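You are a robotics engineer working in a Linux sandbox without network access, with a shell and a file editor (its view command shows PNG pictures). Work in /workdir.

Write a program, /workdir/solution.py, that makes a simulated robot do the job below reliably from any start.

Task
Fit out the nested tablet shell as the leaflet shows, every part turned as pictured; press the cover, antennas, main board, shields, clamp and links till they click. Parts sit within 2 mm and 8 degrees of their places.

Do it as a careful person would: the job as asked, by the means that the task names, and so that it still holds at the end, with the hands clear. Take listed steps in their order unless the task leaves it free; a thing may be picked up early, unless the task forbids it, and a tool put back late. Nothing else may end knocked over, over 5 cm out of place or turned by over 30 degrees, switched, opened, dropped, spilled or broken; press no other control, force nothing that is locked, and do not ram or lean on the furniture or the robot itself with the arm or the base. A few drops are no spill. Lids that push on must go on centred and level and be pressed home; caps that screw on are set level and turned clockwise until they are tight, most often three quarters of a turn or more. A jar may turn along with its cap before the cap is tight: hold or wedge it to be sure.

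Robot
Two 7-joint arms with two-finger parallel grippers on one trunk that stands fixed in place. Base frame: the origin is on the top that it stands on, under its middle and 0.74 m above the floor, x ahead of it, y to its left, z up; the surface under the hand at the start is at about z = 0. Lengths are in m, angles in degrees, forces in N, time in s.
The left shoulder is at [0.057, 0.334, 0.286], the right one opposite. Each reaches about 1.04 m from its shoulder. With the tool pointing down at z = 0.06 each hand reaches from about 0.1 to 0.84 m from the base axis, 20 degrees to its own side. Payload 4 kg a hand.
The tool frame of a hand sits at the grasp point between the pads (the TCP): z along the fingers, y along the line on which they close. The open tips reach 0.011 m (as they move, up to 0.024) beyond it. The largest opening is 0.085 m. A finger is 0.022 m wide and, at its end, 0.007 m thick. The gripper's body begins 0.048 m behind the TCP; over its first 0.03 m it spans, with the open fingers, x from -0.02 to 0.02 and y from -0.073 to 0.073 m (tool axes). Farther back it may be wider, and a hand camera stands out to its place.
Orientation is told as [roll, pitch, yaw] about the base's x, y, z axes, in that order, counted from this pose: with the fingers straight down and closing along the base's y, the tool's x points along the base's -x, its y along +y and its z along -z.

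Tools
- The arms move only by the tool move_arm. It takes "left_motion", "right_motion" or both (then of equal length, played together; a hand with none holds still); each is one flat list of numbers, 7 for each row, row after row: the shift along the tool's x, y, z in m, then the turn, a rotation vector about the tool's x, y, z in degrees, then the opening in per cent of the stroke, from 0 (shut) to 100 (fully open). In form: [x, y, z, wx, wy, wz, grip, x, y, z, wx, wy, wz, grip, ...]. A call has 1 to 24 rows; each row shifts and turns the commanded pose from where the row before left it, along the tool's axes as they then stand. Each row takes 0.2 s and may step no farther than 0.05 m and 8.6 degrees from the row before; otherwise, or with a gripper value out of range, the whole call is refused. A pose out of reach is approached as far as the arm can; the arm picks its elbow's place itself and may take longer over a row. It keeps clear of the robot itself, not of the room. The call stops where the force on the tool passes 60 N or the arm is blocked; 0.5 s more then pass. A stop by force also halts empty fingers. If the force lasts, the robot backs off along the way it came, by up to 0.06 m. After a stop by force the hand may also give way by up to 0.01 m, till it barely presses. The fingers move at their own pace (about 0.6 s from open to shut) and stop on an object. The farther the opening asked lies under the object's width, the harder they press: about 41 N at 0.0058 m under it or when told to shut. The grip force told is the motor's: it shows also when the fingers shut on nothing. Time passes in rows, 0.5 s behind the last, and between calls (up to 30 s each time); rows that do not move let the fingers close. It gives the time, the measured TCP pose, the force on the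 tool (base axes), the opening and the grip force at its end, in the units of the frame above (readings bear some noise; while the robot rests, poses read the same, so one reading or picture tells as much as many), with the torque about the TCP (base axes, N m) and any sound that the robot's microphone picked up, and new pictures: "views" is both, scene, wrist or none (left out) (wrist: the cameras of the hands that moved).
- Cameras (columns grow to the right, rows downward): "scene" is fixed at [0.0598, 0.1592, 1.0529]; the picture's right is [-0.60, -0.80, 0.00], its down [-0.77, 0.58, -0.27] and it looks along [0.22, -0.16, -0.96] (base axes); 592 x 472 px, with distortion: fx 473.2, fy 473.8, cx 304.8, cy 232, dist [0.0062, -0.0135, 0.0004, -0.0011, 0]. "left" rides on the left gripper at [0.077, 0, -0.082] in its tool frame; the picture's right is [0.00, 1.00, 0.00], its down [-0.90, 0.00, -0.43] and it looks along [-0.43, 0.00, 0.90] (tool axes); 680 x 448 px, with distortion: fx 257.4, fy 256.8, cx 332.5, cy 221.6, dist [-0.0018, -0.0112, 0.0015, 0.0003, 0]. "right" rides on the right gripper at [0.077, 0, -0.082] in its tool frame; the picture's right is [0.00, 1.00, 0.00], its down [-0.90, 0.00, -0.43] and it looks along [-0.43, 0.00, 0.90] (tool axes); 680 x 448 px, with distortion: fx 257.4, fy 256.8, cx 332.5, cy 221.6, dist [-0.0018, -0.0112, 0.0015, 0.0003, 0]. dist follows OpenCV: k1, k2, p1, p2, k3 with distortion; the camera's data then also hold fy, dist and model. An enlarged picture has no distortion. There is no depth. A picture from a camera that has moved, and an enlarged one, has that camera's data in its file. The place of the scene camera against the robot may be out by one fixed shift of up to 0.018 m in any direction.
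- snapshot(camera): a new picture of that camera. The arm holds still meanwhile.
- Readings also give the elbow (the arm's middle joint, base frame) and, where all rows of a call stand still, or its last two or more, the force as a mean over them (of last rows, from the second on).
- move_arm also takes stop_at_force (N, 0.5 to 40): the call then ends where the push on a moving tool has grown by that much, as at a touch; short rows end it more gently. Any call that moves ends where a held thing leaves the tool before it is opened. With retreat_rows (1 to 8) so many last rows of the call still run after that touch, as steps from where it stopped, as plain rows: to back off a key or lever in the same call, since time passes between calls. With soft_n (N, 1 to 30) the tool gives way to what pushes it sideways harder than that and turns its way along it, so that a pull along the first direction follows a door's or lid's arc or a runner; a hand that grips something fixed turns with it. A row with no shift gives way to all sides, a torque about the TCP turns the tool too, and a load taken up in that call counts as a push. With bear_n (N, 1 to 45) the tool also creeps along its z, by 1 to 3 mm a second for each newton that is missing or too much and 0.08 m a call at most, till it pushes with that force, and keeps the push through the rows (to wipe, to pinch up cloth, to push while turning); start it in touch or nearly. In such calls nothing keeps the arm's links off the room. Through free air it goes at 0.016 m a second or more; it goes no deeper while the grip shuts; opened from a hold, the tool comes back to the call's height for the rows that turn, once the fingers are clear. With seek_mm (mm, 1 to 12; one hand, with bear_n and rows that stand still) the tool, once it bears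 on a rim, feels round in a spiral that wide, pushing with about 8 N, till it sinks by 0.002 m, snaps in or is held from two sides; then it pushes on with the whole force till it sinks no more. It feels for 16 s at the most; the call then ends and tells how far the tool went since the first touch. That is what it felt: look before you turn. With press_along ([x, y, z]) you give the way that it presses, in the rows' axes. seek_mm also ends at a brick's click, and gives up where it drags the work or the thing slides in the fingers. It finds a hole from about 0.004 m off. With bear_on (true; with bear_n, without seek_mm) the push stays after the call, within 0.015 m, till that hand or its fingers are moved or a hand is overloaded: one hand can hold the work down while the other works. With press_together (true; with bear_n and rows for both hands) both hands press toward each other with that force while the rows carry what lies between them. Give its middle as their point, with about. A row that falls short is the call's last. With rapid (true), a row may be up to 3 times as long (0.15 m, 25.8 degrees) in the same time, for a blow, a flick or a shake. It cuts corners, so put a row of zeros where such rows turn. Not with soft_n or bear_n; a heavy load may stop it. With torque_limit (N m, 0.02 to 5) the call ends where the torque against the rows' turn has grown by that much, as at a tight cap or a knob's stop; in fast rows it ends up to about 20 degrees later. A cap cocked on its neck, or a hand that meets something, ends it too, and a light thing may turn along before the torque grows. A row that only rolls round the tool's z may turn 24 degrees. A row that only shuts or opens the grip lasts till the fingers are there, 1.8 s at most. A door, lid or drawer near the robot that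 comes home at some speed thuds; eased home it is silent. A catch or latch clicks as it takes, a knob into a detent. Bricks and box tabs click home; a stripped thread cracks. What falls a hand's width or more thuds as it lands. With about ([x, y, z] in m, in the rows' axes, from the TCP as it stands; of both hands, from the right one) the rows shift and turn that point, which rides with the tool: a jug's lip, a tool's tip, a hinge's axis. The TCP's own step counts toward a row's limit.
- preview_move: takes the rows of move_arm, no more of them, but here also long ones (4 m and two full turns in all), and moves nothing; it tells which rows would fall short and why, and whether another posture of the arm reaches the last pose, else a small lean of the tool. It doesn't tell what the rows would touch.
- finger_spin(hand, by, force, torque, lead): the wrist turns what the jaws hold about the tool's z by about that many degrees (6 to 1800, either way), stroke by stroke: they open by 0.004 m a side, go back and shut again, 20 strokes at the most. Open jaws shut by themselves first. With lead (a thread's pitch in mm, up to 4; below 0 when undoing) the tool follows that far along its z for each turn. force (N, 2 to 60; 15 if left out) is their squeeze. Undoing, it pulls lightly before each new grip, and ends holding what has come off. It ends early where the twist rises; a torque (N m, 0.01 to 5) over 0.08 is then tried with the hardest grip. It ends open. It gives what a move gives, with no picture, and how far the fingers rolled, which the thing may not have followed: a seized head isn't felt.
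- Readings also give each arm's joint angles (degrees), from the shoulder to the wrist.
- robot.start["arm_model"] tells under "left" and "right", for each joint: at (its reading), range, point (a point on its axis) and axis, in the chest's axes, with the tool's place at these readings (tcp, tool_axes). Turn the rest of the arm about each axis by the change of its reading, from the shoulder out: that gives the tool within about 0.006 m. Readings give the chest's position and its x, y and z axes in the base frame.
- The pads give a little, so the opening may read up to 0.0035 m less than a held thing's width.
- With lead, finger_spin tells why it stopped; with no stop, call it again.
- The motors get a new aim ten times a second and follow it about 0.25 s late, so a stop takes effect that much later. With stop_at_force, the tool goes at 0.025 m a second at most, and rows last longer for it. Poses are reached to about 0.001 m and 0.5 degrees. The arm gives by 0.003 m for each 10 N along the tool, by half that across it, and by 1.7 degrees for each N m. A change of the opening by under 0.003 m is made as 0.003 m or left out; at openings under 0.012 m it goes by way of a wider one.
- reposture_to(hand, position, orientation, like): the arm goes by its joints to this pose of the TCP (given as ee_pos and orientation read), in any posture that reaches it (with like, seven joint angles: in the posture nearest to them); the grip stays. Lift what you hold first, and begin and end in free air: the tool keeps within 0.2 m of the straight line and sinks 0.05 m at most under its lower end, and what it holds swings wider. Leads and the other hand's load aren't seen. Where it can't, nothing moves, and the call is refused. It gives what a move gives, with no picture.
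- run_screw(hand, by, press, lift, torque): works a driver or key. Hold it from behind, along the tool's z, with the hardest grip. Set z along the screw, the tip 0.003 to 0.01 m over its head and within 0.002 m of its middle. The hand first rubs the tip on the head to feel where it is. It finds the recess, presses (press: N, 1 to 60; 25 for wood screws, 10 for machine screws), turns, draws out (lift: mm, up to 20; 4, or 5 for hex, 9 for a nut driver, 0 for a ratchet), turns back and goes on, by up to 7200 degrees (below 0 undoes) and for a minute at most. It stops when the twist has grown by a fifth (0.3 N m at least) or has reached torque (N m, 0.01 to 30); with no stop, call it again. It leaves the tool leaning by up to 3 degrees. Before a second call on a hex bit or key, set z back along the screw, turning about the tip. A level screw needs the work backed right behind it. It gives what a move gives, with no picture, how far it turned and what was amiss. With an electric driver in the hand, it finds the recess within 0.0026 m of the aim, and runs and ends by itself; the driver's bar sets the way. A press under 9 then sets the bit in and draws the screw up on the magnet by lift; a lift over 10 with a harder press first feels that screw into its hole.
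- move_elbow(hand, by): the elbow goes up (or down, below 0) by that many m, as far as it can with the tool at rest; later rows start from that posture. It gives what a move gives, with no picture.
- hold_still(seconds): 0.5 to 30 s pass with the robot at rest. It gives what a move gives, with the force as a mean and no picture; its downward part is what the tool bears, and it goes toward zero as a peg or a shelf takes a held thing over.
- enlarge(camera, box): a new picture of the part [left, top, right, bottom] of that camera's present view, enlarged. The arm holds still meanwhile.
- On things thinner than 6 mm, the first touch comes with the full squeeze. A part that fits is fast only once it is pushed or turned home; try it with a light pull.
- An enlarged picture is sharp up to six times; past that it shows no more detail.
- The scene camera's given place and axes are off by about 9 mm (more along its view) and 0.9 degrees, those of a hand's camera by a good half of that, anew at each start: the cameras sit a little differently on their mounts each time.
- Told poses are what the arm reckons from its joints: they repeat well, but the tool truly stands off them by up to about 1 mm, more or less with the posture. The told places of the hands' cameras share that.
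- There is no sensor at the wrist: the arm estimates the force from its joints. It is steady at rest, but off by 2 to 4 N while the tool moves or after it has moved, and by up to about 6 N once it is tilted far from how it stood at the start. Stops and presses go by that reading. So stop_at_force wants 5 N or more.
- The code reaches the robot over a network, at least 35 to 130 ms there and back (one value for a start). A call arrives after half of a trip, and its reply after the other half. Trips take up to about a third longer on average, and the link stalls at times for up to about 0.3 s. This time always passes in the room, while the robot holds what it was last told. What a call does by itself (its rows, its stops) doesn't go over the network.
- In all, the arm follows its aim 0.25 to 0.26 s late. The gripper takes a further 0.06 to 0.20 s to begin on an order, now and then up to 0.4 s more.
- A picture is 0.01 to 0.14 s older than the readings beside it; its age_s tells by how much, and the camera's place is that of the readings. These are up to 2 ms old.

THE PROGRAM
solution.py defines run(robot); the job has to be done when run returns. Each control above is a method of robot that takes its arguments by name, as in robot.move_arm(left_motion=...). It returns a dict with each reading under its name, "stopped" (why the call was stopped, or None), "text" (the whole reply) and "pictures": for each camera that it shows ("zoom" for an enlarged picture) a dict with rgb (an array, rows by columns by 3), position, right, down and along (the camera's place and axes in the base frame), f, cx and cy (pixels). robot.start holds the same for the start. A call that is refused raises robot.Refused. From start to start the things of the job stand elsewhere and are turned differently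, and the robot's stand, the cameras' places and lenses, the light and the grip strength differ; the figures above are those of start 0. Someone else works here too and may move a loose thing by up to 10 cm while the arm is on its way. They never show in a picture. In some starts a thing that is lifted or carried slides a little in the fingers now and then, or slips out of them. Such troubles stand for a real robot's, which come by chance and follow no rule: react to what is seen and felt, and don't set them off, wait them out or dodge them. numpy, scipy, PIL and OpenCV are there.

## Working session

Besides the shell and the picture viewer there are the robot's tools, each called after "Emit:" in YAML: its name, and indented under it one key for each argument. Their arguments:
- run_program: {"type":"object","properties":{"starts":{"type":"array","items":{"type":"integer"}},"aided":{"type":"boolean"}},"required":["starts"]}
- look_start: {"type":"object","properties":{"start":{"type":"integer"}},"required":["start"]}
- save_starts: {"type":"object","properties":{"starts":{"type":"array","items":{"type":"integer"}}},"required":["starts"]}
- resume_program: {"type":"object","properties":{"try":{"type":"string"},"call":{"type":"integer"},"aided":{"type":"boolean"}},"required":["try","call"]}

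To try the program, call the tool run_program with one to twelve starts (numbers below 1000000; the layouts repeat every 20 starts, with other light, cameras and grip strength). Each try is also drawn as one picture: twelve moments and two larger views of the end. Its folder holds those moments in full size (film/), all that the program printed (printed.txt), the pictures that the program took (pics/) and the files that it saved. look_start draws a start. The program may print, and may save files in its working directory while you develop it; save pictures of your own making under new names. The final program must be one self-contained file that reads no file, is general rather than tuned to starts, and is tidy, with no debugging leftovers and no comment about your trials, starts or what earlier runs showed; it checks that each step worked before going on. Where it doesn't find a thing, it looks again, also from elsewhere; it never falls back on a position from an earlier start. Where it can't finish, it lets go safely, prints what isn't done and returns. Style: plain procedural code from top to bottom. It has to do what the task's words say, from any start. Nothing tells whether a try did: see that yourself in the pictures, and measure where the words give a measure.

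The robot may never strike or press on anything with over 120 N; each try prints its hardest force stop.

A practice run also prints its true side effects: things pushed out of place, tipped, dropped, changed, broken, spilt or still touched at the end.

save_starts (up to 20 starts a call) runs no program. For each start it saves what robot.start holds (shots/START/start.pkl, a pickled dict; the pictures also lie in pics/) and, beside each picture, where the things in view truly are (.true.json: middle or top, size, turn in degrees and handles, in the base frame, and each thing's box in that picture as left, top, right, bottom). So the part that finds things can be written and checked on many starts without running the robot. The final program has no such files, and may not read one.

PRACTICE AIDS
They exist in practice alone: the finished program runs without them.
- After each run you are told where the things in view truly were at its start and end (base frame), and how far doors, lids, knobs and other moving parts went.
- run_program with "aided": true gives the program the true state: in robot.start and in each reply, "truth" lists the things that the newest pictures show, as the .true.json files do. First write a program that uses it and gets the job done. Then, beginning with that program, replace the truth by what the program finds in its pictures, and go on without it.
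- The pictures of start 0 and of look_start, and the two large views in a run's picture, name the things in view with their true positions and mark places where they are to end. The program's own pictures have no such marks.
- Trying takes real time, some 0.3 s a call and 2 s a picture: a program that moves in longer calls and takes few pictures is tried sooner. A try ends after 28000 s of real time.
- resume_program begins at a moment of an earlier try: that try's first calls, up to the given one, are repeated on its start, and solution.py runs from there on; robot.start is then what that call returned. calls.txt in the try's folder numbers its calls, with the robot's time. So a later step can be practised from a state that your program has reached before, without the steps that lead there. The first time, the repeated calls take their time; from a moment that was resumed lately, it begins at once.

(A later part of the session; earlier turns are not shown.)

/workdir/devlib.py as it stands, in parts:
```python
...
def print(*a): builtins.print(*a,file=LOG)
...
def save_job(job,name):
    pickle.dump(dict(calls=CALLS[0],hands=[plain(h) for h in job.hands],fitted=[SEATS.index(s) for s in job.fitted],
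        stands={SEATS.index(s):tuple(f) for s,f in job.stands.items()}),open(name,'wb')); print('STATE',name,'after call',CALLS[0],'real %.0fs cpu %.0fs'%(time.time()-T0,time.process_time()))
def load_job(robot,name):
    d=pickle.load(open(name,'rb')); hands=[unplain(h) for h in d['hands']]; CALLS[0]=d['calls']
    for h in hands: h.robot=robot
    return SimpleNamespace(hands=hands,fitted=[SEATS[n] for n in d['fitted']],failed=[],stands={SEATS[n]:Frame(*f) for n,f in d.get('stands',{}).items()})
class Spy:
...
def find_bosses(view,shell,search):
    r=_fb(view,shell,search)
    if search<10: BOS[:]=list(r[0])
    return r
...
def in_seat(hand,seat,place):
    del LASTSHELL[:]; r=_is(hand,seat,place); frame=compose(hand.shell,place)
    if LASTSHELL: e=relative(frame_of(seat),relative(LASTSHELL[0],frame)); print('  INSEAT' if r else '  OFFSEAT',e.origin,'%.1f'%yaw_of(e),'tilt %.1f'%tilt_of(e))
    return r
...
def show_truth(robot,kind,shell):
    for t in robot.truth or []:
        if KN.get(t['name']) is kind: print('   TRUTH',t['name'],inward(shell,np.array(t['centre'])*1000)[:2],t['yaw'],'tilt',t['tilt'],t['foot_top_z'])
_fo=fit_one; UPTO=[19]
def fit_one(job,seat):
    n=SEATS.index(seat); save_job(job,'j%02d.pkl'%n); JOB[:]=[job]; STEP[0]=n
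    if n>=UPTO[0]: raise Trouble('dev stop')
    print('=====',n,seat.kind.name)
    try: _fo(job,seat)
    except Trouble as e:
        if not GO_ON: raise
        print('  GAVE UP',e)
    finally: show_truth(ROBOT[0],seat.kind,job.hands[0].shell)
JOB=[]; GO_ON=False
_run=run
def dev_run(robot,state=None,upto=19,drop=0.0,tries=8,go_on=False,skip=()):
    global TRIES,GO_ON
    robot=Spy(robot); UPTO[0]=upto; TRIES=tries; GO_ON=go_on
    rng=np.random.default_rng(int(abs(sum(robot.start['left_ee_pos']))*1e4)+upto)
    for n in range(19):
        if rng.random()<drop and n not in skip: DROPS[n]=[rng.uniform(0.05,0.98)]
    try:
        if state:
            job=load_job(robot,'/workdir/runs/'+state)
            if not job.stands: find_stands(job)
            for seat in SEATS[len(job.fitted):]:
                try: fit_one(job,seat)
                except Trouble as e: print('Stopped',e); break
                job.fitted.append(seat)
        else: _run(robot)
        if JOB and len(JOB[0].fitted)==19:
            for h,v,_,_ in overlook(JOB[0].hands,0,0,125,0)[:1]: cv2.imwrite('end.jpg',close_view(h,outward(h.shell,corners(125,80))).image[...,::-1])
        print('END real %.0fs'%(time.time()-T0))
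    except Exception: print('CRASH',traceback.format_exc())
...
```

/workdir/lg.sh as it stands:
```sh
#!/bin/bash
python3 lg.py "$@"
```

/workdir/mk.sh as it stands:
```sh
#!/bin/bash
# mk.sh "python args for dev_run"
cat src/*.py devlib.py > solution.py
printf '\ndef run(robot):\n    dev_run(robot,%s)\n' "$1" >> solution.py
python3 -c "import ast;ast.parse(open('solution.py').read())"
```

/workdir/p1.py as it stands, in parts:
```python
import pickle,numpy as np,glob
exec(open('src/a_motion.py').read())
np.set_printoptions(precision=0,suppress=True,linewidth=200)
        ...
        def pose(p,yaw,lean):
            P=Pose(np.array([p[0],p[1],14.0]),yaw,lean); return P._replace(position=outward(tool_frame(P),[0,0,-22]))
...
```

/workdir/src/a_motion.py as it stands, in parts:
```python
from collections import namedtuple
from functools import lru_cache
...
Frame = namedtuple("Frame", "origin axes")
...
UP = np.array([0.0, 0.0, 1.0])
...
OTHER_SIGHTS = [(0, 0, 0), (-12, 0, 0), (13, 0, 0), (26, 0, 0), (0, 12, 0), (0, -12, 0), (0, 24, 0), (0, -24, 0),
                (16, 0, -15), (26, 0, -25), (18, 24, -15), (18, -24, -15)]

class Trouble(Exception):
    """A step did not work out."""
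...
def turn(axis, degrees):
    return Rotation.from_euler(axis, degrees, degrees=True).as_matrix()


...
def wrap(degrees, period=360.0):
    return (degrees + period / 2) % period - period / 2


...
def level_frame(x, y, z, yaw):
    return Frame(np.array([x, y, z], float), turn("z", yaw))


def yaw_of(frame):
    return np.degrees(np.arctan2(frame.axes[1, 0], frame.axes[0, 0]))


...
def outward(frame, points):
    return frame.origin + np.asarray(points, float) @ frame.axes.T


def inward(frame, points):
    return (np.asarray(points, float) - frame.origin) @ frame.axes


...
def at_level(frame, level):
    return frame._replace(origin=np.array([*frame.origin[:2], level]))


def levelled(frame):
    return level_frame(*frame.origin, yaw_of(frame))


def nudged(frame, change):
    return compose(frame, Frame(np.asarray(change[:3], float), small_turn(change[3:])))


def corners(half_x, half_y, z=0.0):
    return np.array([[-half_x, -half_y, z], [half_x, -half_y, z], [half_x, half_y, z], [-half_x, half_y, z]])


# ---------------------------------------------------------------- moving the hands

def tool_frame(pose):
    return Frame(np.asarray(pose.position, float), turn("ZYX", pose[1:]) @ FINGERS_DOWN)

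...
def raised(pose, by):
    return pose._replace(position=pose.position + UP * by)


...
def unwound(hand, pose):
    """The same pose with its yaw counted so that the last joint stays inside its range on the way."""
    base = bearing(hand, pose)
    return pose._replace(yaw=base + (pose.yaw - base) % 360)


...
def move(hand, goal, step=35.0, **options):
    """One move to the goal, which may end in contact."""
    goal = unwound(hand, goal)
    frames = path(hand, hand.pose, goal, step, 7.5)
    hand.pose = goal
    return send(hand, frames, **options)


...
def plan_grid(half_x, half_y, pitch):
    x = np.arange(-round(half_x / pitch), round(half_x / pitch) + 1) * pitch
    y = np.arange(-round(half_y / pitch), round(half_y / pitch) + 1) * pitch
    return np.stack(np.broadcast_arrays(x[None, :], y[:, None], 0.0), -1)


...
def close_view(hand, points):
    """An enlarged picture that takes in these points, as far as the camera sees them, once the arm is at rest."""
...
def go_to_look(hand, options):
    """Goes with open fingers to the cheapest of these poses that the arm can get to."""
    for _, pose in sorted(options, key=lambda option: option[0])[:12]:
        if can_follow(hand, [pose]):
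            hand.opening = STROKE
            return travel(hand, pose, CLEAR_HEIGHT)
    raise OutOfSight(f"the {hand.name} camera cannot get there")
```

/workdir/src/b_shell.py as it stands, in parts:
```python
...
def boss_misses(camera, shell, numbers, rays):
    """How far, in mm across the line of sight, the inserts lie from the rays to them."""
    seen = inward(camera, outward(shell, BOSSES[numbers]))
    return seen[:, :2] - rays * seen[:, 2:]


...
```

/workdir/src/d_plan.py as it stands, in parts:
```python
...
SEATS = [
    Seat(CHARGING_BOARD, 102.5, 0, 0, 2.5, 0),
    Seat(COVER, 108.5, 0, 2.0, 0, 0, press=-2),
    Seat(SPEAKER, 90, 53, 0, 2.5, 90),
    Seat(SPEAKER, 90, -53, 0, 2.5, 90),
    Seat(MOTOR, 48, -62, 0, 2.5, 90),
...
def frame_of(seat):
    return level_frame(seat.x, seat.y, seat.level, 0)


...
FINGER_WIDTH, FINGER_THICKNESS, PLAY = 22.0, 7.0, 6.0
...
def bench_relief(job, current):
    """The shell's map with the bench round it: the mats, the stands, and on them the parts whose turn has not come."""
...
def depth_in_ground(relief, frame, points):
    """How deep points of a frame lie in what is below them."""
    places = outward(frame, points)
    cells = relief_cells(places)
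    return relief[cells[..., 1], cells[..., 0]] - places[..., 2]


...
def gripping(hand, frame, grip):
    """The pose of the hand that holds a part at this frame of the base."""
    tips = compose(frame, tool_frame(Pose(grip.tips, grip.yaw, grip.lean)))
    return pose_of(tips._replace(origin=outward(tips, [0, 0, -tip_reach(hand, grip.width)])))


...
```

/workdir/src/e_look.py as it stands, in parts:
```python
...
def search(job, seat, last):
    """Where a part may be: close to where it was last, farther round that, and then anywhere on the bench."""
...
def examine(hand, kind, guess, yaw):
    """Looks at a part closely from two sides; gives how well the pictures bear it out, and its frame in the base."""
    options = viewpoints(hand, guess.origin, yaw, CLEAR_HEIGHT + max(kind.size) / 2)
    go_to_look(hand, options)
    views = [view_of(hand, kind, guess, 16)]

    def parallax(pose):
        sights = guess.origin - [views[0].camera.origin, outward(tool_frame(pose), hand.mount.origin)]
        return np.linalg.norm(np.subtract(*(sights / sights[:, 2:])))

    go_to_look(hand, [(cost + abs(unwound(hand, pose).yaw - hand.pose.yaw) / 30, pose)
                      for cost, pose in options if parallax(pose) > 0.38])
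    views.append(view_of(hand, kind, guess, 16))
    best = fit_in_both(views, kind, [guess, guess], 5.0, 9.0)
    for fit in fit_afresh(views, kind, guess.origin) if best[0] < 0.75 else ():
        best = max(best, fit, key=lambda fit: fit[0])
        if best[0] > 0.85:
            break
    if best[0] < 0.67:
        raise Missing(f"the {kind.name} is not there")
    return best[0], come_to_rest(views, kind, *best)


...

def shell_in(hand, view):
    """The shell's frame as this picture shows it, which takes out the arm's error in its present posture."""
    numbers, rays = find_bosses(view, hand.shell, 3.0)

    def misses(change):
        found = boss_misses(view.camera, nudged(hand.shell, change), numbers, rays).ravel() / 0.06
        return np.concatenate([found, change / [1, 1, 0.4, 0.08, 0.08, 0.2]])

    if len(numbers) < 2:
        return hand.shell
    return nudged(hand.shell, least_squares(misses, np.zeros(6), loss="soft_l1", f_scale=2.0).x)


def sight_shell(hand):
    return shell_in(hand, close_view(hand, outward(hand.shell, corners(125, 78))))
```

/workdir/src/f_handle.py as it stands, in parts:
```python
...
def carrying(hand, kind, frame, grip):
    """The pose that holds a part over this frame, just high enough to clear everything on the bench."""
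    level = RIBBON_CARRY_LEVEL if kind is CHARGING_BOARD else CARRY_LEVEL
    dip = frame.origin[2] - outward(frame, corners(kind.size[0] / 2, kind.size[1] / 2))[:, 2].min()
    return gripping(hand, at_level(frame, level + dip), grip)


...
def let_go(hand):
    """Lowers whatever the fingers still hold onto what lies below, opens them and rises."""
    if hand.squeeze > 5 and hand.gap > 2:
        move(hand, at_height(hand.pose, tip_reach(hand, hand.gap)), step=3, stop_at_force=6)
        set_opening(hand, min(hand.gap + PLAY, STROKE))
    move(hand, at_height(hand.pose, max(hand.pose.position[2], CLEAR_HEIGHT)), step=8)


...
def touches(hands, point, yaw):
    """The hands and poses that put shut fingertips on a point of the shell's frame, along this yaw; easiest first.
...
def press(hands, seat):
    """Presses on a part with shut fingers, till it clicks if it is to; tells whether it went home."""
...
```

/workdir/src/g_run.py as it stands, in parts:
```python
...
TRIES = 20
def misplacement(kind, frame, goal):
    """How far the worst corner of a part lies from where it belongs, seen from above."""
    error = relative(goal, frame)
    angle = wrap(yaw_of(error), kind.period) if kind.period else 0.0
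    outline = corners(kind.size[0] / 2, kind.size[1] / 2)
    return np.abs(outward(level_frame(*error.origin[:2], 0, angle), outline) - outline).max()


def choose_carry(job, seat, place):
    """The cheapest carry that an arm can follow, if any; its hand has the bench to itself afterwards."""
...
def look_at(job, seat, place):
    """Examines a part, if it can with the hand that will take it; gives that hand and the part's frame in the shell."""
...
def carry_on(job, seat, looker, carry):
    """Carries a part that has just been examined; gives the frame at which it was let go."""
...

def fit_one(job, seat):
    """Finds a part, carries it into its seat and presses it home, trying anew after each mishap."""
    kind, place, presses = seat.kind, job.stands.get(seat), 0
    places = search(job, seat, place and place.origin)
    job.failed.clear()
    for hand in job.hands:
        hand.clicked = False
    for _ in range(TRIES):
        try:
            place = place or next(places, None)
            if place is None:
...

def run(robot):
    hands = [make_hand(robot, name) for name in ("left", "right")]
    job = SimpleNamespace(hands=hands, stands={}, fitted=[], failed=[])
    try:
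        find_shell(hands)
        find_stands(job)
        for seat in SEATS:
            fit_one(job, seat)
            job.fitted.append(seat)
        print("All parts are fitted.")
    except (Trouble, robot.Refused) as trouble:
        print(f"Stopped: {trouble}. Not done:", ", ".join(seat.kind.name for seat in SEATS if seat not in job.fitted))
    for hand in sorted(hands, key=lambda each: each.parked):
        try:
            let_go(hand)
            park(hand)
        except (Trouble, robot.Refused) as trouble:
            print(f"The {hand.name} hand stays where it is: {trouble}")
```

```bash
cd /workdir && python3 - <<'E'
p='src/e_look.py'; s=open(p).read()
i=s.index('def shell_in(hand, view):')
s=s[:i]+'''def sight_shell(hand):
    """The shell's frame as the camera finds it from here, which takes out the arm's error in this posture."""
    view = close_view(hand, outward(hand.shell, corners(125, 78)))
    numbers, rays = find_bosses(view, hand.shell, 3.0)

    def misses(change):
        found = boss_misses(view.camera, nudged(hand.shell, change), numbers, rays).ravel() / 0.06
        return np.concatenate([found, change / [1, 1, 0.4, 0.08, 0.08, 0.2]])

    if len(numbers) < 2:
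        return hand.shell
    return nudged(hand.shell, least_squares(misses, np.zeros(6), loss="soft_l1", f_scale=2.0).x)
'''
open(p,'w').write(s)

p='src/a_motion.py'; s=open(p).read()
s=s.replace('''

# ---------------------------------------------------------------- moving the hands
''','''

def lowest_level(frame, size):
    return outward(frame, corners(size[0] / 2, size[1] / 2))[:, 2].min()


# ---------------------------------------------------------------- moving the hands
''')
open(p,'w').write(s)

p='src/d_plan.py'; s=open(p).read()
s+='''

def roomier_place(kind, frame, relief):
    """Where a part can be slid to, over level ground, so that the fingers get room round it."""
    start = at_level(levelled(frame), lowest_level(frame, kind.size))
    foot, surround = (plan_grid(kind.size[0] / 2 + margin, kind.size[1] / 2 + margin, 1.0) for margin in (0, 12))
    options = []
    for direction in range(0, 360, 15):
        in_way = np.sum(depth_in_ground(relief, start, foot) > 1.2)
        for distance in range(2, 40, 2):
            place = nudged(start, [*turn("z", direction)[:, 0] * distance, 0, 0, 0])
            before, in_way = in_way, np.sum(depth_in_ground(relief, place, foot) > 1.2)
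            unevenness = np.minimum(np.abs(depth_in_ground(relief, place, surround)), 4).mean()
            options.append((unevenness + distance / 300 + 9 * (in_way > before) + 3 * (distance < 7), place))
            if in_way > before:
                break
    return min(options, key=lambda option: option[0])[1]


def free_spot(kind, frame, relief):
    """A point on a part, near its middle, and a yaw at which shut fingertips touch it and nothing beside it."""
    tips = plan_grid(FINGER_WIDTH / 2 + 1, FINGER_THICKNESS + 1, 1.0)
    options = []
    for offset, yaw in product(plan_grid(6, 6, 2.0).reshape(-1, 3), yaw_of(frame) + np.array([0, 90, 45, 135])):
        point = outward(frame, offset + UP * kind.size[2])
        in_way = depth_in_ground(relief, level_frame(*point, yaw), tips).max() + 1
        options.append((np.linalg.norm(offset) + 10 * max(in_way, 0), point, yaw))
    return min(options, key=lambda option: option[0])[1:]
'''
open(p,'w').write(s)

p='src/f_handle.py'; s=open(p).read()
s=s.replace('''    dip = frame.origin[2] - outward(frame, corners(kind.size[0] / 2, kind.size[1] / 2))[:, 2].min()
    return gripping(hand, at_level(frame, level + dip), grip)''','''    return gripping(hand, at_level(frame, level + frame.origin[2] - lowest_level(frame, kind.size)), grip)''')
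s+='''

def drag(hands, kind, frame, goal, relief):
    """Slides a part from one frame of the shell to another, under a light push of the shut fingertips."""
    point, yaw = free_spot(kind, frame, relief)
    hand, touch = hover(hands, point, yaw)
    for depth in range(2, 10):
        move(hand, raised(touch, -depth), step=2)
        if hand.tool.origin[2] > hand.pose.position[2] + 1.4:
            break
    angle = wrap(yaw_of(goal) - yaw_of(frame), kind.period) if kind.period else 0.0
    middle = outward(hand.shell, frame.origin)
    shift = outward(hand.shell, goal.origin) - middle
    end = hand.pose._replace(position=middle + turn("z", angle) @ (hand.pose.position - middle) + shift * [1, 1, 0],
                             yaw=hand.pose.yaw + angle)
    move(hand, end, step=2, stop_at_force=12)
    move(hand, raised(hand.pose, 24), step=5)
'''
open(p,'w').write(s)

p='src/g_run.py'; s=open(p).read()
i=s.index('def fit_one(job, seat):'); j=s.index('def run(robot):')
s=s[:i]+'''def advance(job, seat, hand, place):
    """Takes the next step with a part that the hand has just examined; gives where it lies then, or None once it is home."""
    kind, home, done = seat.kind, frame_of(seat), job.attempts
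    if in_seat(hand, seat, place) and done["press"] < 2:
        done["press"] += 1
        return None if press(job.hands, seat) else home
    relief = bench_relief(job, seat)
    if misplacement(kind, place, home) < 9 and done["slide"] < 2:
        done["slide"] += 1
        done["press"] = 0
        drag(job.hands, kind, place, home, relief)
        return home
    carry = choose_carry(job, seat, place) if len(job.failed) < 3 else None
    if carry:
        goal = carry_on(job, seat, hand, carry)
        done.clear()
        return goal
    goal = roomier_place(kind, place, relief)
    job.failed.clear()
    drag(job.hands, kind, place, goal, relief)
    return goal


def fit_one(job, seat, place):
    """Finds a part, from this place on, brings it into its seat and presses it home, trying anew after each mishap.
    Tells whether all went smoothly."""
    places = search(job, seat, place and place.origin)
    job.failed, job.attempts = [], Counter()
    for hand in job.hands:
        hand.clicked = False
    smooth = True
    for _ in range(TRIES):
        try:
            place = place or next(places, None)
            if place is None:
                break
            place = advance(job, seat, *look_at(job, seat, place))
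            if place is None:
                job.fitted.append(seat)
                return smooth
            places = search(job, seat, place.origin)
        except Missing as trouble:
            print(f"{trouble}; looking elsewhere")
            place, smooth = None, False
        except Trouble as trouble:
            print(f"{trouble}; trying again")
            hand = min(job.hands, key=lambda each: each.parked)
            place, places, smooth = None, search(job, seat, inward(hand.shell, hand.tool.origin)), False
            let_go(hand)
    raise Trouble(f"the {seat.kind.name} could not be fitted")


def recheck(job):
    """Makes sure that the earlier parts which merely lie in their brackets, with nothing on them, are still there."""
    for seat in job.fitted[:-1]:
        if seat.press is None and not any(other.level > seat.level and covers(other, seat) for other in job.fitted):
            job.fitted.remove(seat)
            fit_one(job, seat, frame_of(seat))


'''+s[j:]
s=s.replace('''        if seat.press is None and not any(other.level > seat.level and covers(other, seat) for other in job.fitted):
''','''        if seat.press is None and not any(lies_on(other, seat) for other in job.fitted):
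''')
s=s.replace('''def recheck(job):''','''def lies_on(upper, lower):
    apart = np.abs([upper.x - lower.x, upper.y - lower.y])
    return upper.level > lower.level and np.all(2 * apart < np.add(upper.kind.size, lower.kind.size)[:2])


def recheck(job):''')
s=s.replace('''    job = SimpleNamespace(hands=hands, stands={}, fitted=[], failed=[])
''','''    job = SimpleNamespace(hands=hands, mats=[], stands={}, fitted=[], failed=[], attempts=Counter())
''')
s=s.replace('''            fit_one(job, seat)
            job.fitted.append(seat)
''','''            if not fit_one(job, seat, job.stands.get(seat)) or seat is SEATS[-1]:
                recheck(job)
''')
open(p,'w').write(s)
p='src/a_motion.py'; s=open(p).read()
s=s.replace('from collections import namedtuple','from collections import Counter, namedtuple')
open(p,'w').write(s)

p='devlib.py'; s=open(p).read()
s=s.replace('''        stands={SEATS.index(s):tuple(f) for s,f in job.stands.items()}),''','''        mats=[tuple(m) for m in job.mats],stands={SEATS.index(s):tuple(f) for s,f in job.stands.items()}),''')
s=s.replace("failed=[],stands={SEATS[n]","failed=[],mats=[Frame(*m) for m in d.get('mats',[])],stands={SEATS[n]")
i=s.index('def fit_one(job,seat):'); j=s.index('JOB=[];')
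s=s[:i]+'''RE=[False]; NORE=[False]
def fit_one(job,seat,place):
    n=SEATS.index(seat); JOB[:]=[job]
    if RE[0]: print('  RECHECK',n)
    else:
        save_job(job,'j%02d.pkl'%n); STEP[0]=n
        if n>=UPTO[0]: raise Trouble('dev stop')
        print('=====',n,seat.kind.name)
    try: return _fo(job,seat,place) or NORE[0]
    except Trouble as e:
        if not GO_ON: raise
        print('  GAVE UP',e); job.fitted.append(seat); return True
    finally: show_truth(ROBOT[0],seat.kind,job.hands[0].shell)
_re=recheck
def recheck(job):
    RE[0]=True
    try: _re(job)
    finally: RE[0]=False
_dr=drag
def drag(hands,kind,frame,goal,relief):
    print('  DRAG',(goal.origin-frame.origin)[:2].round(0),'%.0f'%wrap(yaw_of(goal)-yaw_of(frame),kind.period or 1)); _dr(hands,kind,frame,goal,relief)
_ho=hover
def hover(hands,point,yaw):
    h,t=_ho(hands,point,yaw); print('   hover',h.name,'lean',t.lean); return h,t
'''+s[j:]
s=s.replace('''go_on=False,skip=()):''','''go_on=False,skip=(),norecheck=False):''')
s=s.replace("TRIES=tries; GO_ON=go_on","TRIES=tries; GO_ON=go_on; NORE[0]=norecheck")
s=s.replace('''                try: fit_one(job,seat)
                except Trouble as e: print('Stopped',e); break
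                job.fitted.append(seat)
''','''                try:
                    if not fit_one(job,seat,job.stands.get(seat)) or seat is SEATS[-1]: recheck(job)
                except Trouble as e: print('Stopped',e); break
''')
open(p,'w').write(s)
p='ld.py'; s=open(p).read()
s=s.replace("failed=[],stands={SEATS[n]","failed=[],mats=[Frame(*m) for m in d.get('mats',[])],stands={SEATS[n]")
open(p,'w').write(s)
p='p4.py'; s=open(p).read()
s=s.replace("failed=[])","failed=[],mats=[])")
s=s.replace("        c=o[0];","""        L_,W_,H_=seat.kind.size; tt=touches(hands,[seat.x+(seat.press or 0),np.clip(seat.y,-61,61),seat.level+H_],0 if L_>=W_ else 90)
        if not tt or tt[0][1].lean: out.append(k+':P%s'%(tt[0][1].lean if tt else 'NONE'))
        c=o[0];""")
open(p,'w').write(s)
E
cat lg.py | head -50; (python3 p4.py 0 1 2 3 4 5 6 7 8 9 > /tmp/a.txt 2>&1 & python3 p4.py 10 11 12 13 14 15 16 17 18 19 > /tmp/b.txt 2>&1; wait); cat /tmp/a.txt /tmp/b.txt
```

```text
import sys,glob,re
for a in sys.argv[1:]:
  for f in sorted(glob.glob('runs/%s*/log.txt'%a)):
    out=[]; cur=None; cannot=0; elbow=0
    for l in open(f):
        l=l.rstrip()
        if l.startswith('====='): cur=[l.split()[1]+':']; out.append(cur); continue
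        if cur is None: cur=['pre:']; out.append(cur)
        t=None
        if l.startswith('  carry'): w=l.split(); t=w[1][0]+(w[4] if w[4]!='0' else '')
        elif l.startswith('  HOME'): t='ok'
        elif l.startswith('   CANNOT'): cannot+=1
        elif l.startswith('   elbow'): elbow+=1
        elif l.startswith('   ##'):
            m=re.search(r"(stopped in row \d+ \(\w+ hand\): [^;'\"]*|REFUSED.*|heard: (?!snap)[^']*)",l)
            if m and 'preview' not in l: t='[%s %s]'%(l.split()[1],re.sub(r'stopped in row \d+ \((\w)\w+ hand\): the ',r'\1 ',m.group(1))[:45])
        elif l.startswith(('   ','STATE','  INSEAT','All parts')): pass
        else:
            t=re.sub(r'; (looking elsewhere|trying again)','',l.strip()); t=re.sub(r'the (charging board|port cover|speaker|motor|headphone jack|volume keys|\w+ camera|antenna|main board|\w+ shield|ribbon clamp|battery \w+) ?','',t)
            t='<'+re.sub(r'\s+',' ',t).replace('no hand can take from there','nohand').replace('the fingers ','').replace('is not there','notthere')[:60]+'>'
        if t:
            if cur[-1].split('*')[0]==t and len(t)>5: cur[-1]=t+'*%d'%(int((cur[-1].split('*')+['1'])[1])+1)
            else: cur.append(t)
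    s=[]
    for c in out:
        if c==['pre:']: continue
        s.append(c[0]+c[1] if len(c)==3 and c[2]=='ok' else '\n   '+' '.join(c)[:420]+'\n  ')
    print('##',f.split('/')[1],'cannot',cannot,'elbow',elbow,' '.join(s).replace('\n   \n   ','\n   ')[:1800])
0 
1 frontcam:L-20(5)v3 rearcam:L-25*(9)v4
2 jack:L-10*(7)
3 sq(225,-110):4 chg:R-25(6) cover:R25(5) spk1:R-15*(7) jack:R-10*(6) cell2:R0*(4) link2:L-10(4)
4 sq(-225,-110):4 rearcam:L-25*(9)v4 ant1:L-15*(7) ssh:L10(5) link2:L0*(5)
5 keys:R-25*(8)v4
6 motor:L-15(4)v3 jack:L-10*(8) lsh:L0*(8)
7 
8 sq(225,-110):4 chg:R-30(8) cover:R-25(5) spk1:R-15*(8) spk2:P-12 spk2:R-20(4) motor:R-20(5) keys:R0*(5) cell2:R0*(5)
9 clamp:L-20(3)
10 ssh:L-10(5) link2:L-10(3)
11 link2:L-20(5)
12 sq(400,-110):4 jack:L-10*(7)v3
13 lsh:L0*(8)
14 frontcam:R-10(4)v3 link2:R-10(5)
15 clamp:L-20(3)
16 frontcam:L-25(5)v3 link1:L-10(4)
17 
18 
19 jack:L-10*(7)v3 frontcam:L-30(5)NOPAIR clamp:R20(4)v4 link1:L-20(5) link2:L10(4)
```

```bash
cd /workdir && python3 - <<'E'
p='src/g_run.py'; s=open(p).read()
s=s.replace('''    if in_seat(hand, seat, place) and done["press"] < 2:''','''    if in_seat(hand, seat, place) and done["press"] <= done["slide"]:''')
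s=s.replace('''        done["slide"] += 1
        done["press"] = 0
''','''        done["slide"] += 1
''')
open(p,'w').write(s)
p='src/a_motion.py'; s=open(p).read()
s=s.replace('''                (16, 0, -15), (26, 0, -25), (18, 24, -15), (18, -24, -15)]''','''                (16, 0, -15), (26, 0, -25), (18, 24, -15), (18, -24, -15), (36, 0, -35), (30, 24, -30), (30, -24, -30)]''')
open(p,'w').write(s)
p='src/e_look.py'; s=open(p).read()
s=s.replace('''    go_to_look(hand, [(cost + abs(unwound(hand, pose).yaw - hand.pose.yaw) / 30, pose)
                      for cost, pose in options if parallax(pose) > 0.38])''','''    go_to_look(hand, [(cost + abs(unwound(hand, pose).yaw - hand.pose.yaw) / 30 + 60 * max(0.38 - parallax(pose), 0), pose)
                      for cost, pose in options if parallax(pose) > 0.2])''')
open(p,'w').write(s)
E
python3 p4.py 19 && ./mk.sh "None,19,drop=0.55,tries=9,go_on=True,skip=(0,),norecheck=True" && cp -r src bak_src_034
```

```text
19 jack:L-10*(7)v3 frontcam:L-30(5)v4 clamp:R20(4)v4 link1:L-20(5) link2:L10(4)
```

Emit:
run_program:
  starts: [103,108,119,101,104,110,117,112]
  aided: true

```text
start 103: the program ran to its end; ended at 2634 s after 2136 calls; force stops 0; side effects: none; picture: runs/034_start103/film.png
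truly, at the start (base frame, m): kitted charging board middle [0.343, -0.611, 0.015], turned 84.0 degrees; vibration motor middle [0.169, -0.465, 0.016], turned -96.0 degrees; headphone jack middle [0.161, -0.529, 0.016], turned 176.0 degrees; volume key block middle [0.2, -0.611, 0.016], turned -10.0 degrees; rear camera middle [0.103, 0.074, 0.016], turned -102.0 degrees; front camera middle [0.129, 0.154, 0.016], turned -116.0 degrees; battery cell middle [0.282, -0.472, 0.015], turned -94.0 degrees; speaker box middle [0.217, -0.44, 0.016], turned -93.0 degrees; battery cell middle [0.268, -0.595, 0.015], turned -98.0 degrees; speaker box middle [0.213, -0.5, 0.016], turned -4.0 degrees; port cover middle [0.204, -0.557, 0.015], turned -99.0 degrees; ribbon clamp middle [0.186, 0.175, 0.016], turned -112.0 degrees; main board middle [0.23, 0.022, 0.015], turned -106.0 degrees; large shield middle [0.282, 0.085, 0.012], turned -18.0 degrees; small shield middle [0.303, 0.15, 0.012], turned -111.0 degrees; antenna middle [0.146, 0.046, 0.016], turned -105.0 degrees
truly, at the end (base frame, m): kitted charging board middle [0.27, -0.322, 0.015], turned 90.0 degrees; vibration motor middle [0.208, -0.268, 0.016], turned -70.0 degrees; headphone jack middle [0.333, -0.268, 0.016], turned -90.0 degrees; volume key block middle [0.333, -0.204, 0.016], turned -90.0 degrees; rear camera middle [0.329, -0.124, 0.017], turned -90.0 degrees; front camera middle [0.158, 0.055, 0.011], turned 52.0 degrees; battery cell middle [0.239, -0.239, 0.016], turned -90.0 degrees; speaker box middle [0.323, -0.31, 0.016], turned -90.0 degrees; battery cell middle [0.301, -0.239, 0.016], turned -90.0 degrees; speaker box middle [0.217, -0.31, 0.016], turned 90.0 degrees; port cover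 middle [0.27, -0.328, 0.018], turned -90.0 degrees; ribbon clamp middle [0.27, -0.183, 0.017], turned -90.0 degrees; main board middle [0.27, -0.147, 0.017], turned -90.0 degrees; large shield middle [0.294, -0.144, 0.019], turned -89.0 degrees; small shield middle [0.248, -0.144, 0.019], turned -90.0 degrees; antenna middle [0.211, -0.158, 0.016], turned -91.0 degrees

start 108: the program ran to its end; ended at 3913 s after 2534 calls; force stops 0; side effects: none; picture: runs/034_start108/film.png
truly, at the start (base frame, m): vibration motor middle [0.08, -0.568, 0.016], turned -59.0 degrees; headphone jack middle [0.113, -0.623, 0.016], turned -147.0 degrees; volume key block middle [0.193, -0.665, 0.016], turned 27.0 degrees; rear camera middle [0.176, -0.015, 0.016], turned -69.0 degrees; front camera middle [0.155, 0.066, 0.016], turned -83.0 degrees; battery cell middle [0.175, -0.505, 0.015], turned -57.0 degrees; speaker box middle [0.104, -0.518, 0.016], turned -56.0 degrees; battery cell middle [0.238, -0.612, 0.015], turned -61.0 degrees; speaker box middle [0.137, -0.569, 0.016], turned 33.0 degrees; port cover middle [0.163, -0.62, 0.015], turned -62.0 degrees; ribbon clamp middle [0.192, 0.115, 0.016], turned -79.0 degrees; main board middle [0.311, 0.01, 0.015], turned -73.0 degrees; large shield middle [0.321, 0.091, 0.012], turned 15.0 degrees; small shield middle [0.304, 0.157, 0.012], turned -78.0 degrees; antenna middle [0.228, -0.016, 0.016], turned -72.0 degrees; battery link middle [0.259, 0.079, 0.014], turned -71.0 degrees
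truly, at the end (base frame, m): kitted charging board middle [0.27, -0.322, 0.015], turned 89.0 degrees; vibration motor middle [0.208, -0.267, 0.016], turned -59.0 degrees; headphone jack middle [0.335, -0.251, 0.016], turned 91.0 degrees; volume key block middle [0.333, -0.203, 0.016], turned -89.0 degrees; rear camera middle [0.329, -0.124, 0.017], turned -90.0 degrees; front camera middle [0.211, -0.123, 0.017], turned -90.0 degrees; battery cell middle [0.256, -0.382, 0.013], turned -67.0 degrees; speaker box middle [0.217, -0.309, 0.016], turned 90.0 degrees; battery cell middle [0.303, -0.239, 0.017], turned -87.0 degrees; speaker box middle [0.323, -0.309, 0.016], turned 90.0 degrees; port cover middle [0.27, -0.328, 0.018], turned -90.0 degrees; ribbon clamp middle [0.243, -0.122, 0.018], turned 83.0 degrees; main board middle [0.234, -0.052, 0.007], turned -81.0 degrees; large shield middle [0.294, -0.143, 0.015], turned 90.0 degrees; small shield middle [0.249, -0.143, 0.015], turned -91.0 degrees; antenna middle [0.211, -0.158, 0.016], turned -90.0 degrees

start 119: the program ran to its end; ended at 6238 s after 4014 calls; force stops 1, the hardest at 60 N; side effects: none; picture: runs/034_start119/film.png
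truly, at the start (base frame, m): kitted charging board middle [0.378, -0.379, 0.015], turned 100.0 degrees; volume key block middle [0.241, -0.417, 0.016], turned 6.0 degrees; rear camera middle [0.185, 0.284, 0.016], turned -73.0 degrees; front camera middle [0.169, 0.366, 0.016], turned -87.0 degrees; battery cell middle [0.283, -0.261, 0.015], turned -78.0 degrees; speaker box middle [0.211, -0.248, 0.016], turned -77.0 degrees; battery cell middle [0.302, -0.384, 0.015], turned -82.0 degrees; speaker box middle [0.223, -0.306, 0.016], turned 12.0 degrees; port cover middle [0.23, -0.364, 0.015], turned -83.0 degrees; ribbon clamp middle [0.208, 0.413, 0.016], turned -83.0 degrees; main board middle [0.321, 0.3, 0.015], turned -77.0 degrees; large shield middle [0.336, 0.38, 0.012], turned 11.0 degrees; small shield middle [0.323, 0.447, 0.012], turned -82.0 degrees; antenna middle [0.236, 0.279, 0.016], turned -76.0 degrees; battery link middle [0.273, 0.373, 0.014], turned -75.0 degrees; antenna middle [0.223, 0.34, 0.016], turned 9.0 degrees
truly, at the end (base frame, m): kitted charging board middle [0.178, -0.066, 0.014], turned 89.0 degrees; vibration motor middle [0.178, -0.281, 0.011], turned -2.0 degrees; headphone jack middle [0.218, -0.229, 0.008], turned -176.0 degrees; volume key block middle [0.161, 0.032, 0.012], turned 126.0 degrees; rear camera middle [0.27, 0.137, 0.015], turned 170.0 degrees; front camera middle [0.119, 0.074, 0.006], turned -69.0 degrees; battery cell middle [0.289, -0.018, 0.014], turned -89.0 degrees; speaker box middle [0.266, -0.059, 0.019], turned 89.0 degrees; battery cell middle [0.351, 0.011, 0.014], turned -90.0 degrees; speaker box middle [0.123, -0.057, 0.009], turned 180.0 degrees; port cover middle [0.158, -0.065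, 0.014], turned 91.0 degrees; ribbon clamp middle [0.32, 0.067, 0.015], turned -86.0 degrees; main board middle [0.319, 0.097, 0.015], turned -86.0 degrees; large shield middle [0.342, 0.101, 0.017], turned 95.0 degrees; small shield middle [0.296, 0.098, 0.016], turned -86.0 degrees; antenna middle [0.24, 0.097, 0.025], turned -91.0 degrees

start 101: the program ran to its end; ended at 6688 s after 4473 calls; force stops 5, the hardest at 96 N; side effects: none; picture: runs/034_start101/film.png
truly, at the start (base frame, m): kitted charging board middle [0.366, -0.322, 0.015], turned 72.0 degrees; vibration motor middle [0.226, -0.143, 0.016], turned -108.0 degrees; headphone jack middle [0.206, -0.203, 0.016], turned 164.0 degrees; volume key block middle [0.227, -0.292, 0.016], turned -22.0 degrees; rear camera middle [0.193, 0.344, 0.016], turned -77.0 degrees; front camera middle [0.182, 0.427, 0.016], turned -91.0 degrees; battery cell middle [0.336, -0.174, 0.015], turned -106.0 degrees; speaker box middle [0.279, -0.128, 0.016], turned -105.0 degrees; battery cell middle [0.296, -0.291, 0.015], turned -110.0 degrees; speaker box middle [0.263, -0.186, 0.016], turned -16.0 degrees; port cover middle [0.241, -0.24, 0.015], turned -111.0 degrees; ribbon clamp middle [0.225, 0.471, 0.016], turned -87.0 degrees; main board middle [0.33, 0.351, 0.015], turned -81.0 degrees; large shield middle [0.35, 0.43, 0.012], turned 7.0 degrees; small shield middle [0.342, 0.497, 0.012], turned -86.0 degrees; antenna middle [0.244, 0.336, 0.016], turned -80.0 degrees
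truly, at the end (base frame, m): kitted charging board middle [0.355, 0.254, 0.024], turned -121.0 degrees; vibration motor middle [0.208, 0.031, 0.015], turned -165.0 degrees; headphone jack middle [0.221, -0.157, 0.008], turned 15.0 degrees; volume key block middle [0.333, 0.098, 0.023], turned 90.0 degrees; rear camera middle [0.204, 0.114, 0.022], turned 103.0 degrees; front camera middle [0.304, 0.053, 0.018], turned -121.0 degrees; battery cell middle [0.289, 0.049, 0.024], turned -104.0 degrees; speaker box middle [0.302, 0.268, 0.029], turned 67.0 degrees; battery cell middle [0.285, -0.19, 0.012], turned -108.0 degrees; speaker box middle [0.392, 0.215, 0.024], turned 17.0 degrees; port cover middle [0.358, 0.259, 0.028], turned 59.0 degrees; ribbon clamp middle [0.275, 0.104, 0.021], turned 103.0 degrees; main board middle [0.278, 0.138, 0.025], turned -88.0 degrees; large shield middle [0.303, 0.141, 0.026], turned 92.0 degrees; small shield middle [0.256, 0.14, 0.027], turned -88.0 degrees; antenna middle [0.22, 0.143, 0.023], turned 59.0 degrees

start 104: the program ran to its end; ended at 6916 s after 4363 calls; force stops 1, the hardest at 69 N; side effects: none; picture: runs/034_start104/film.png
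truly, at the start (base frame, m): kitted charging board middle [0.421, -0.283, 0.015], turned 89.0 degrees; vibration motor middle [0.235, -0.152, 0.016], turned -91.0 degrees; headphone jack middle [0.233, -0.216, 0.016], turned -179.0 degrees; volume key block middle [0.279, -0.295, 0.016], turned -5.0 degrees; rear camera middle [0.188, 0.399, 0.016], turned -98.0 degrees; front camera middle [0.208, 0.481, 0.016], turned -112.0 degrees; battery cell middle [0.349, -0.15, 0.015], turned -89.0 degrees; speaker box middle [0.281, -0.123, 0.016], turned -88.0 degrees; battery cell middle [0.345, -0.274, 0.015], turned -93.0 degrees; speaker box middle [0.282, -0.183, 0.016], turned 1.0 degrees; port cover middle [0.277, -0.241, 0.015], turned -94.0 degrees; ribbon clamp middle [0.264, 0.506, 0.016], turned -108.0 degrees; main board middle [0.318, 0.356, 0.015], turned -102.0 degrees; large shield middle [0.366, 0.423, 0.012], turned -14.0 degrees; small shield middle [0.382, 0.489, 0.012], turned -107.0 degrees; antenna middle [0.233, 0.373, 0.016], turned -101.0 degrees
truly, at the end (base frame, m): kitted charging board middle [0.355, 0.306, 0.024], turned -121.0 degrees; vibration motor middle [0.364, 0.209, 0.021], turned 171.0 degrees; headphone jack middle [0.332, 0.083, 0.015], turned -89.0 degrees; volume key block middle [0.24, 0.237, 0.024], turned -121.0 degrees; rear camera middle [0.283, 0.104, 0.018], turned 149.0 degrees; front camera middle [0.198, 0.446, 0.008], turned 13.0 degrees; battery cell middle [0.303, -0.018, 0.014], turned -96.0 degrees; speaker box middle [0.307, -0.017, 0.003], turned 81.0 degrees; battery cell middle [0.263, 0.015, 0.014], turned -104.0 degrees; speaker box middle [0.323, 0.041, 0.015], turned -92.0 degrees; port cover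 middle [0.358, 0.312, 0.028], turned 59.0 degrees; ribbon clamp middle [0.226, 0.069, 0.017], turned 139.0 degrees; main board middle [0.315, 0.353, 0.015], turned -98.0 degrees; large shield middle [0.299, 0.162, 0.021], turned -120.0 degrees; small shield middle [0.263, 0.184, 0.021], turned -117.0 degrees; antenna middle [0.24, 0.288, 0.003], turned 15.0 degrees

start 110: the program ran to its end; ended at 4297 s after 2722 calls; force stops 0; side effects: none; picture: runs/034_start110/film.png
truly, at the start (base frame, m): kitted charging board middle [0.364, -0.115, 0.015], turned 116.0 degrees; vibration motor middle [0.139, -0.083, 0.016], turned -64.0 degrees; headphone jack middle [0.166, -0.141, 0.016], turned -152.0 degrees; volume key block middle [0.243, -0.19, 0.016], turned 22.0 degrees; rear camera middle [0.227, 0.442, 0.016], turned -74.0 degrees; front camera middle [0.212, 0.524, 0.016], turned -88.0 degrees; battery cell middle [0.239, -0.029, 0.015], turned -62.0 degrees; speaker box middle [0.167, -0.036, 0.016], turned -61.0 degrees; battery cell middle [0.292, -0.141, 0.015], turned -66.0 degrees; speaker box middle [0.195, -0.088, 0.016], turned 28.0 degrees; port cover middle [0.217, -0.142, 0.015], turned -67.0 degrees; ribbon clamp middle [0.252, 0.57, 0.016], turned -84.0 degrees; main board middle [0.363, 0.457, 0.015], turned -78.0 degrees; large shield middle [0.379, 0.537, 0.012], turned 10.0 degrees; small shield middle [0.367, 0.604, 0.012], turned -83.0 degrees; antenna middle [0.279, 0.437, 0.016], turned -77.0 degrees
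truly, at the end (base frame, m): kitted charging board middle [0.32, 0.128, 0.015], turned 90.0 degrees; vibration motor middle [0.257, 0.182, 0.016], turned -63.0 degrees; headphone jack middle [0.383, 0.182, 0.016], turned 90.0 degrees; volume key block middle [0.382, 0.246, 0.016], turned -90.0 degrees; rear camera middle [0.378, 0.326, 0.017], turned -90.0 degrees; front camera middle [0.198, 0.485, 0.011], turned 60.0 degrees; battery cell middle [0.351, 0.211, 0.016], turned -90.0 degrees; speaker box middle [0.266, 0.14, 0.016], turned -90.0 degrees; battery cell middle [0.296, -0.065, 0.012], turned -69.0 degrees; speaker box middle [0.372, 0.14, 0.016], turned 90.0 degrees; port cover middle [0.32, 0.123, 0.019], turned -88.0 degrees; ribbon clamp middle [0.32, 0.267, 0.017], turned -90.0 degrees; main board middle [0.32, 0.303, 0.017], turned -90.0 degrees; large shield middle [0.344, 0.306, 0.019], turned 90.0 degrees; small shield middle [0.298, 0.306, 0.019], turned -90.0 degrees; antenna middle [0.261, 0.292, 0.016], turned -91.0 degrees

start 117: the program ran to its end; ended at 3510 s after 2616 calls; force stops 0; side effects: none; picture: runs/034_start117/film.png
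truly, at the start (base frame, m): kitted charging board middle [0.367, -0.314, 0.015], turned 68.0 degrees; vibration motor middle [0.242, -0.124, 0.016], turned -112.0 degrees; headphone jack middle [0.216, -0.183, 0.016], turned 160.0 degrees; volume key block middle [0.23, -0.273, 0.016], turned -26.0 degrees; rear camera middle [0.257, 0.375, 0.016], turned -85.0 degrees; front camera middle [0.259, 0.459, 0.016], turned -99.0 degrees; battery cell middle [0.349, -0.164, 0.015], turned -110.0 degrees; speaker box middle [0.296, -0.114, 0.016], turned -109.0 degrees; battery cell middle [0.3, -0.278, 0.015], turned -114.0 degrees; speaker box middle [0.275, -0.17, 0.016], turned -20.0 degrees; port cover middle [0.249, -0.223, 0.015], turned -115.0 degrees; ribbon clamp middle [0.308, 0.496, 0.016], turned -95.0 degrees; main board middle [0.394, 0.362, 0.015], turned -89.0 degrees; large shield middle [0.425, 0.437, 0.012], turned -1.0 degrees; small shield middle [0.427, 0.505, 0.012], turned -94.0 degrees; antenna middle [0.307, 0.36, 0.016], turned -88.0 degrees
truly, at the end (base frame, m): kitted charging board middle [0.32, 0.027, 0.015], turned 90.0 degrees; vibration motor middle [0.258, 0.082, 0.016], turned 13.0 degrees; headphone jack middle [0.383, 0.082, 0.016], turned -90.0 degrees; volume key block middle [0.383, 0.146, 0.016], turned 90.0 degrees; rear camera middle [0.379, 0.226, 0.017], turned -89.0 degrees; front camera middle [0.264, 0.444, 0.008], turned 76.0 degrees; battery cell middle [0.351, 0.111, 0.016], turned -90.0 degrees; speaker box middle [0.373, 0.04, 0.016], turned -90.0 degrees; battery cell middle [0.289, 0.111, 0.016], turned -90.0 degrees; speaker box middle [0.267, 0.04, 0.016], turned -90.0 degrees; port cover middle [0.321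, 0.021, 0.019], turned -89.0 degrees; ribbon clamp middle [0.342, 0.333, 0.008], turned 100.0 degrees; main board middle [0.32, 0.203, 0.017], turned -90.0 degrees; large shield middle [0.344, 0.206, 0.019], turned -89.0 degrees; small shield middle [0.298, 0.206, 0.019], turned -90.0 degrees; antenna middle [0.379, 0.192, 0.016], turned -90.0 degrees

start 112: the program ran to its end; ended at 4178 s after 2628 calls; force stops 0; side effects: none; picture: runs/034_start112/film.png
truly, at the start (base frame, m): kitted charging board middle [0.374, -0.376, 0.015], turned 98.0 degrees; volume key block middle [0.235, -0.41, 0.016], turned 4.0 degrees; rear camera middle [0.223, 0.243, 0.016], turned -89.0 degrees; front camera middle [0.231, 0.327, 0.016], turned -103.0 degrees; battery cell middle [0.282, -0.255, 0.015], turned -80.0 degrees; speaker box middle [0.211, -0.239, 0.016], turned -79.0 degrees; battery cell middle [0.298, -0.378, 0.015], turned -84.0 degrees; speaker box middle [0.221, -0.298, 0.016], turned 10.0 degrees; port cover middle [0.226, -0.356, 0.015], turned -85.0 degrees; ribbon clamp middle [0.283, 0.36, 0.016], turned -99.0 degrees; main board middle [0.359, 0.22, 0.015], turned -93.0 degrees; large shield middle [0.396, 0.293, 0.012], turned -5.0 degrees; small shield middle [0.402, 0.361, 0.012], turned -98.0 degrees; antenna middle [0.272, 0.225, 0.016], turned -92.0 degrees; battery link middle [0.334, 0.304, 0.014], turned -91.0 degrees; antenna middle [0.276, 0.287, 0.016], turned -7.0 degrees
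truly, at the end (base frame, m): kitted charging board middle [0.32, -0.123, 0.015], turned 90.0 degrees; vibration motor middle [0.258, -0.068, 0.016], turned 72.0 degrees; headphone jack middle [0.191, -0.318, 0.008], turned -165.0 degrees; volume key block middle [0.383, -0.004, 0.016], turned -90.0 degrees; rear camera middle [0.379, 0.076, 0.017], turned -90.0 degrees; front camera middle [0.261, 0.076, 0.017], turned -89.0 degrees; battery cell middle [0.312, -0.163, 0.018], turned -86.0 degrees; speaker box middle [0.374, -0.11, 0.016], turned -90.0 degrees; battery cell middle [0.351, -0.039, 0.016], turned -90.0 degrees; speaker box middle [0.318, -0.166, 0.008], turned -78.0 degrees; port cover middle [0.32, -0.128, 0.018], turned 90.0 degrees; ribbon clamp middle [0.32, 0.017, 0.017], turned -90.0 degrees; main board middle [0.339, 0.145, 0.002], turned -93.0 degrees; large shield middle [0.344, 0.056, 0.015], turned -91.0 degrees; small shield middle [0.298, 0.056, 0.015], turned -90.0 degrees; antenna middle [0.379, 0.042, 0.016], turned -90.0 degrees
```

```bash
cd /workdir; for s in 119 101 104; do ./lg.sh 034_start$s | sed 's/ [0-9]*:[lr]\(-\?[0-9]\+\)\?\b//g' | tr -s ' \n' | cut -c1-330 | head -9; done
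```

```text
## 034_start119 cannot 0 elbow 21 
 1: l10 <DEV DROP at 0.39> l <notthere>*2 <what looks like is something else>*3 <notthere> l-10 <did not close on > <GAVE UP could not be fitted>
 2: l <DEV DROP at 0.41> l ok
 3: l10 <DEV DROP at 0.64> l ok
 4: l-10 <DEV DROP at 0.24> <DRAG [-0. 8.] 0> <the left hand did not get through (something holds it back)> <DRAG [-0. 8.] 0> <the left hand did not get through (something holds it back)> <DRAG [-0. 8.] 0> <the left hand did not get through (something holds it back)> <notthere> <GAVE UP could not be fitted>
 5: l-10 <REST [19. 31. 0.] 0> <DEV DROP at 0.33> <notthere>*2 <GAVE UP could not be fitted>
 
 7: l-30 <SLID 45 2.75 sup0 0.51 sup 0.75 gap 12.0> ok
 
## 034_start101 cannot 0 elbow 17 
 2: l <DEV DROP at 0.06> l ok
 3: l <DEV DROP at 0.32> l <do not get down beside > l <do not get down beside > r <do not get down beside > <DRAG [-18. -3.] 0> r ok
 4: r <DEV DROP at 0.20> r <REST [222.57 -44.07 -0.5 ] 90> r ok
 5: l [596 l held thing left the tool] <DEV DROP at 0.79> <notthere>*3 <GAVE UP could not be fitted>
 
 7: l-25 <DEV DROP at 0.48> r-10 ok
 8: l-25 <REST [ 19. -31. 0.] 0> l ok
 9: r10 <DEV DROP at 0.11> r ok
## 034_start104 cannot 2 elbow 27 
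 1: l <DEV DROP at 0.60> l ok
 2: l <DEV DROP at 0.70> <notthere>*6 l ok
 3: <notthere>*9 <GAVE UP could not be fitted>
 4: r <DEV DROP at 0.44> r ok
 5: l <DEV DROP at 0.87> l ok
 6: l <DEV DROP at 0.65> l ok
 7: l-15 <DEV DROP at 0.14> <GAVE UP could not be fitted>
 8: l-25 <REST [ 19. -31. 0.] 0> <DEV DROP at 0.62> <DRAG [ 1. 20.] 0> <DRAG [ 1. -2.] 0>*2 <DRAG [-0. 2.] 0> <DRAG [ 0. -2.] 0> <DRAG [0. 2.] 0>*2 <DRAG [ 0. -2.] 0> <GAVE UP could not be fitted>
```

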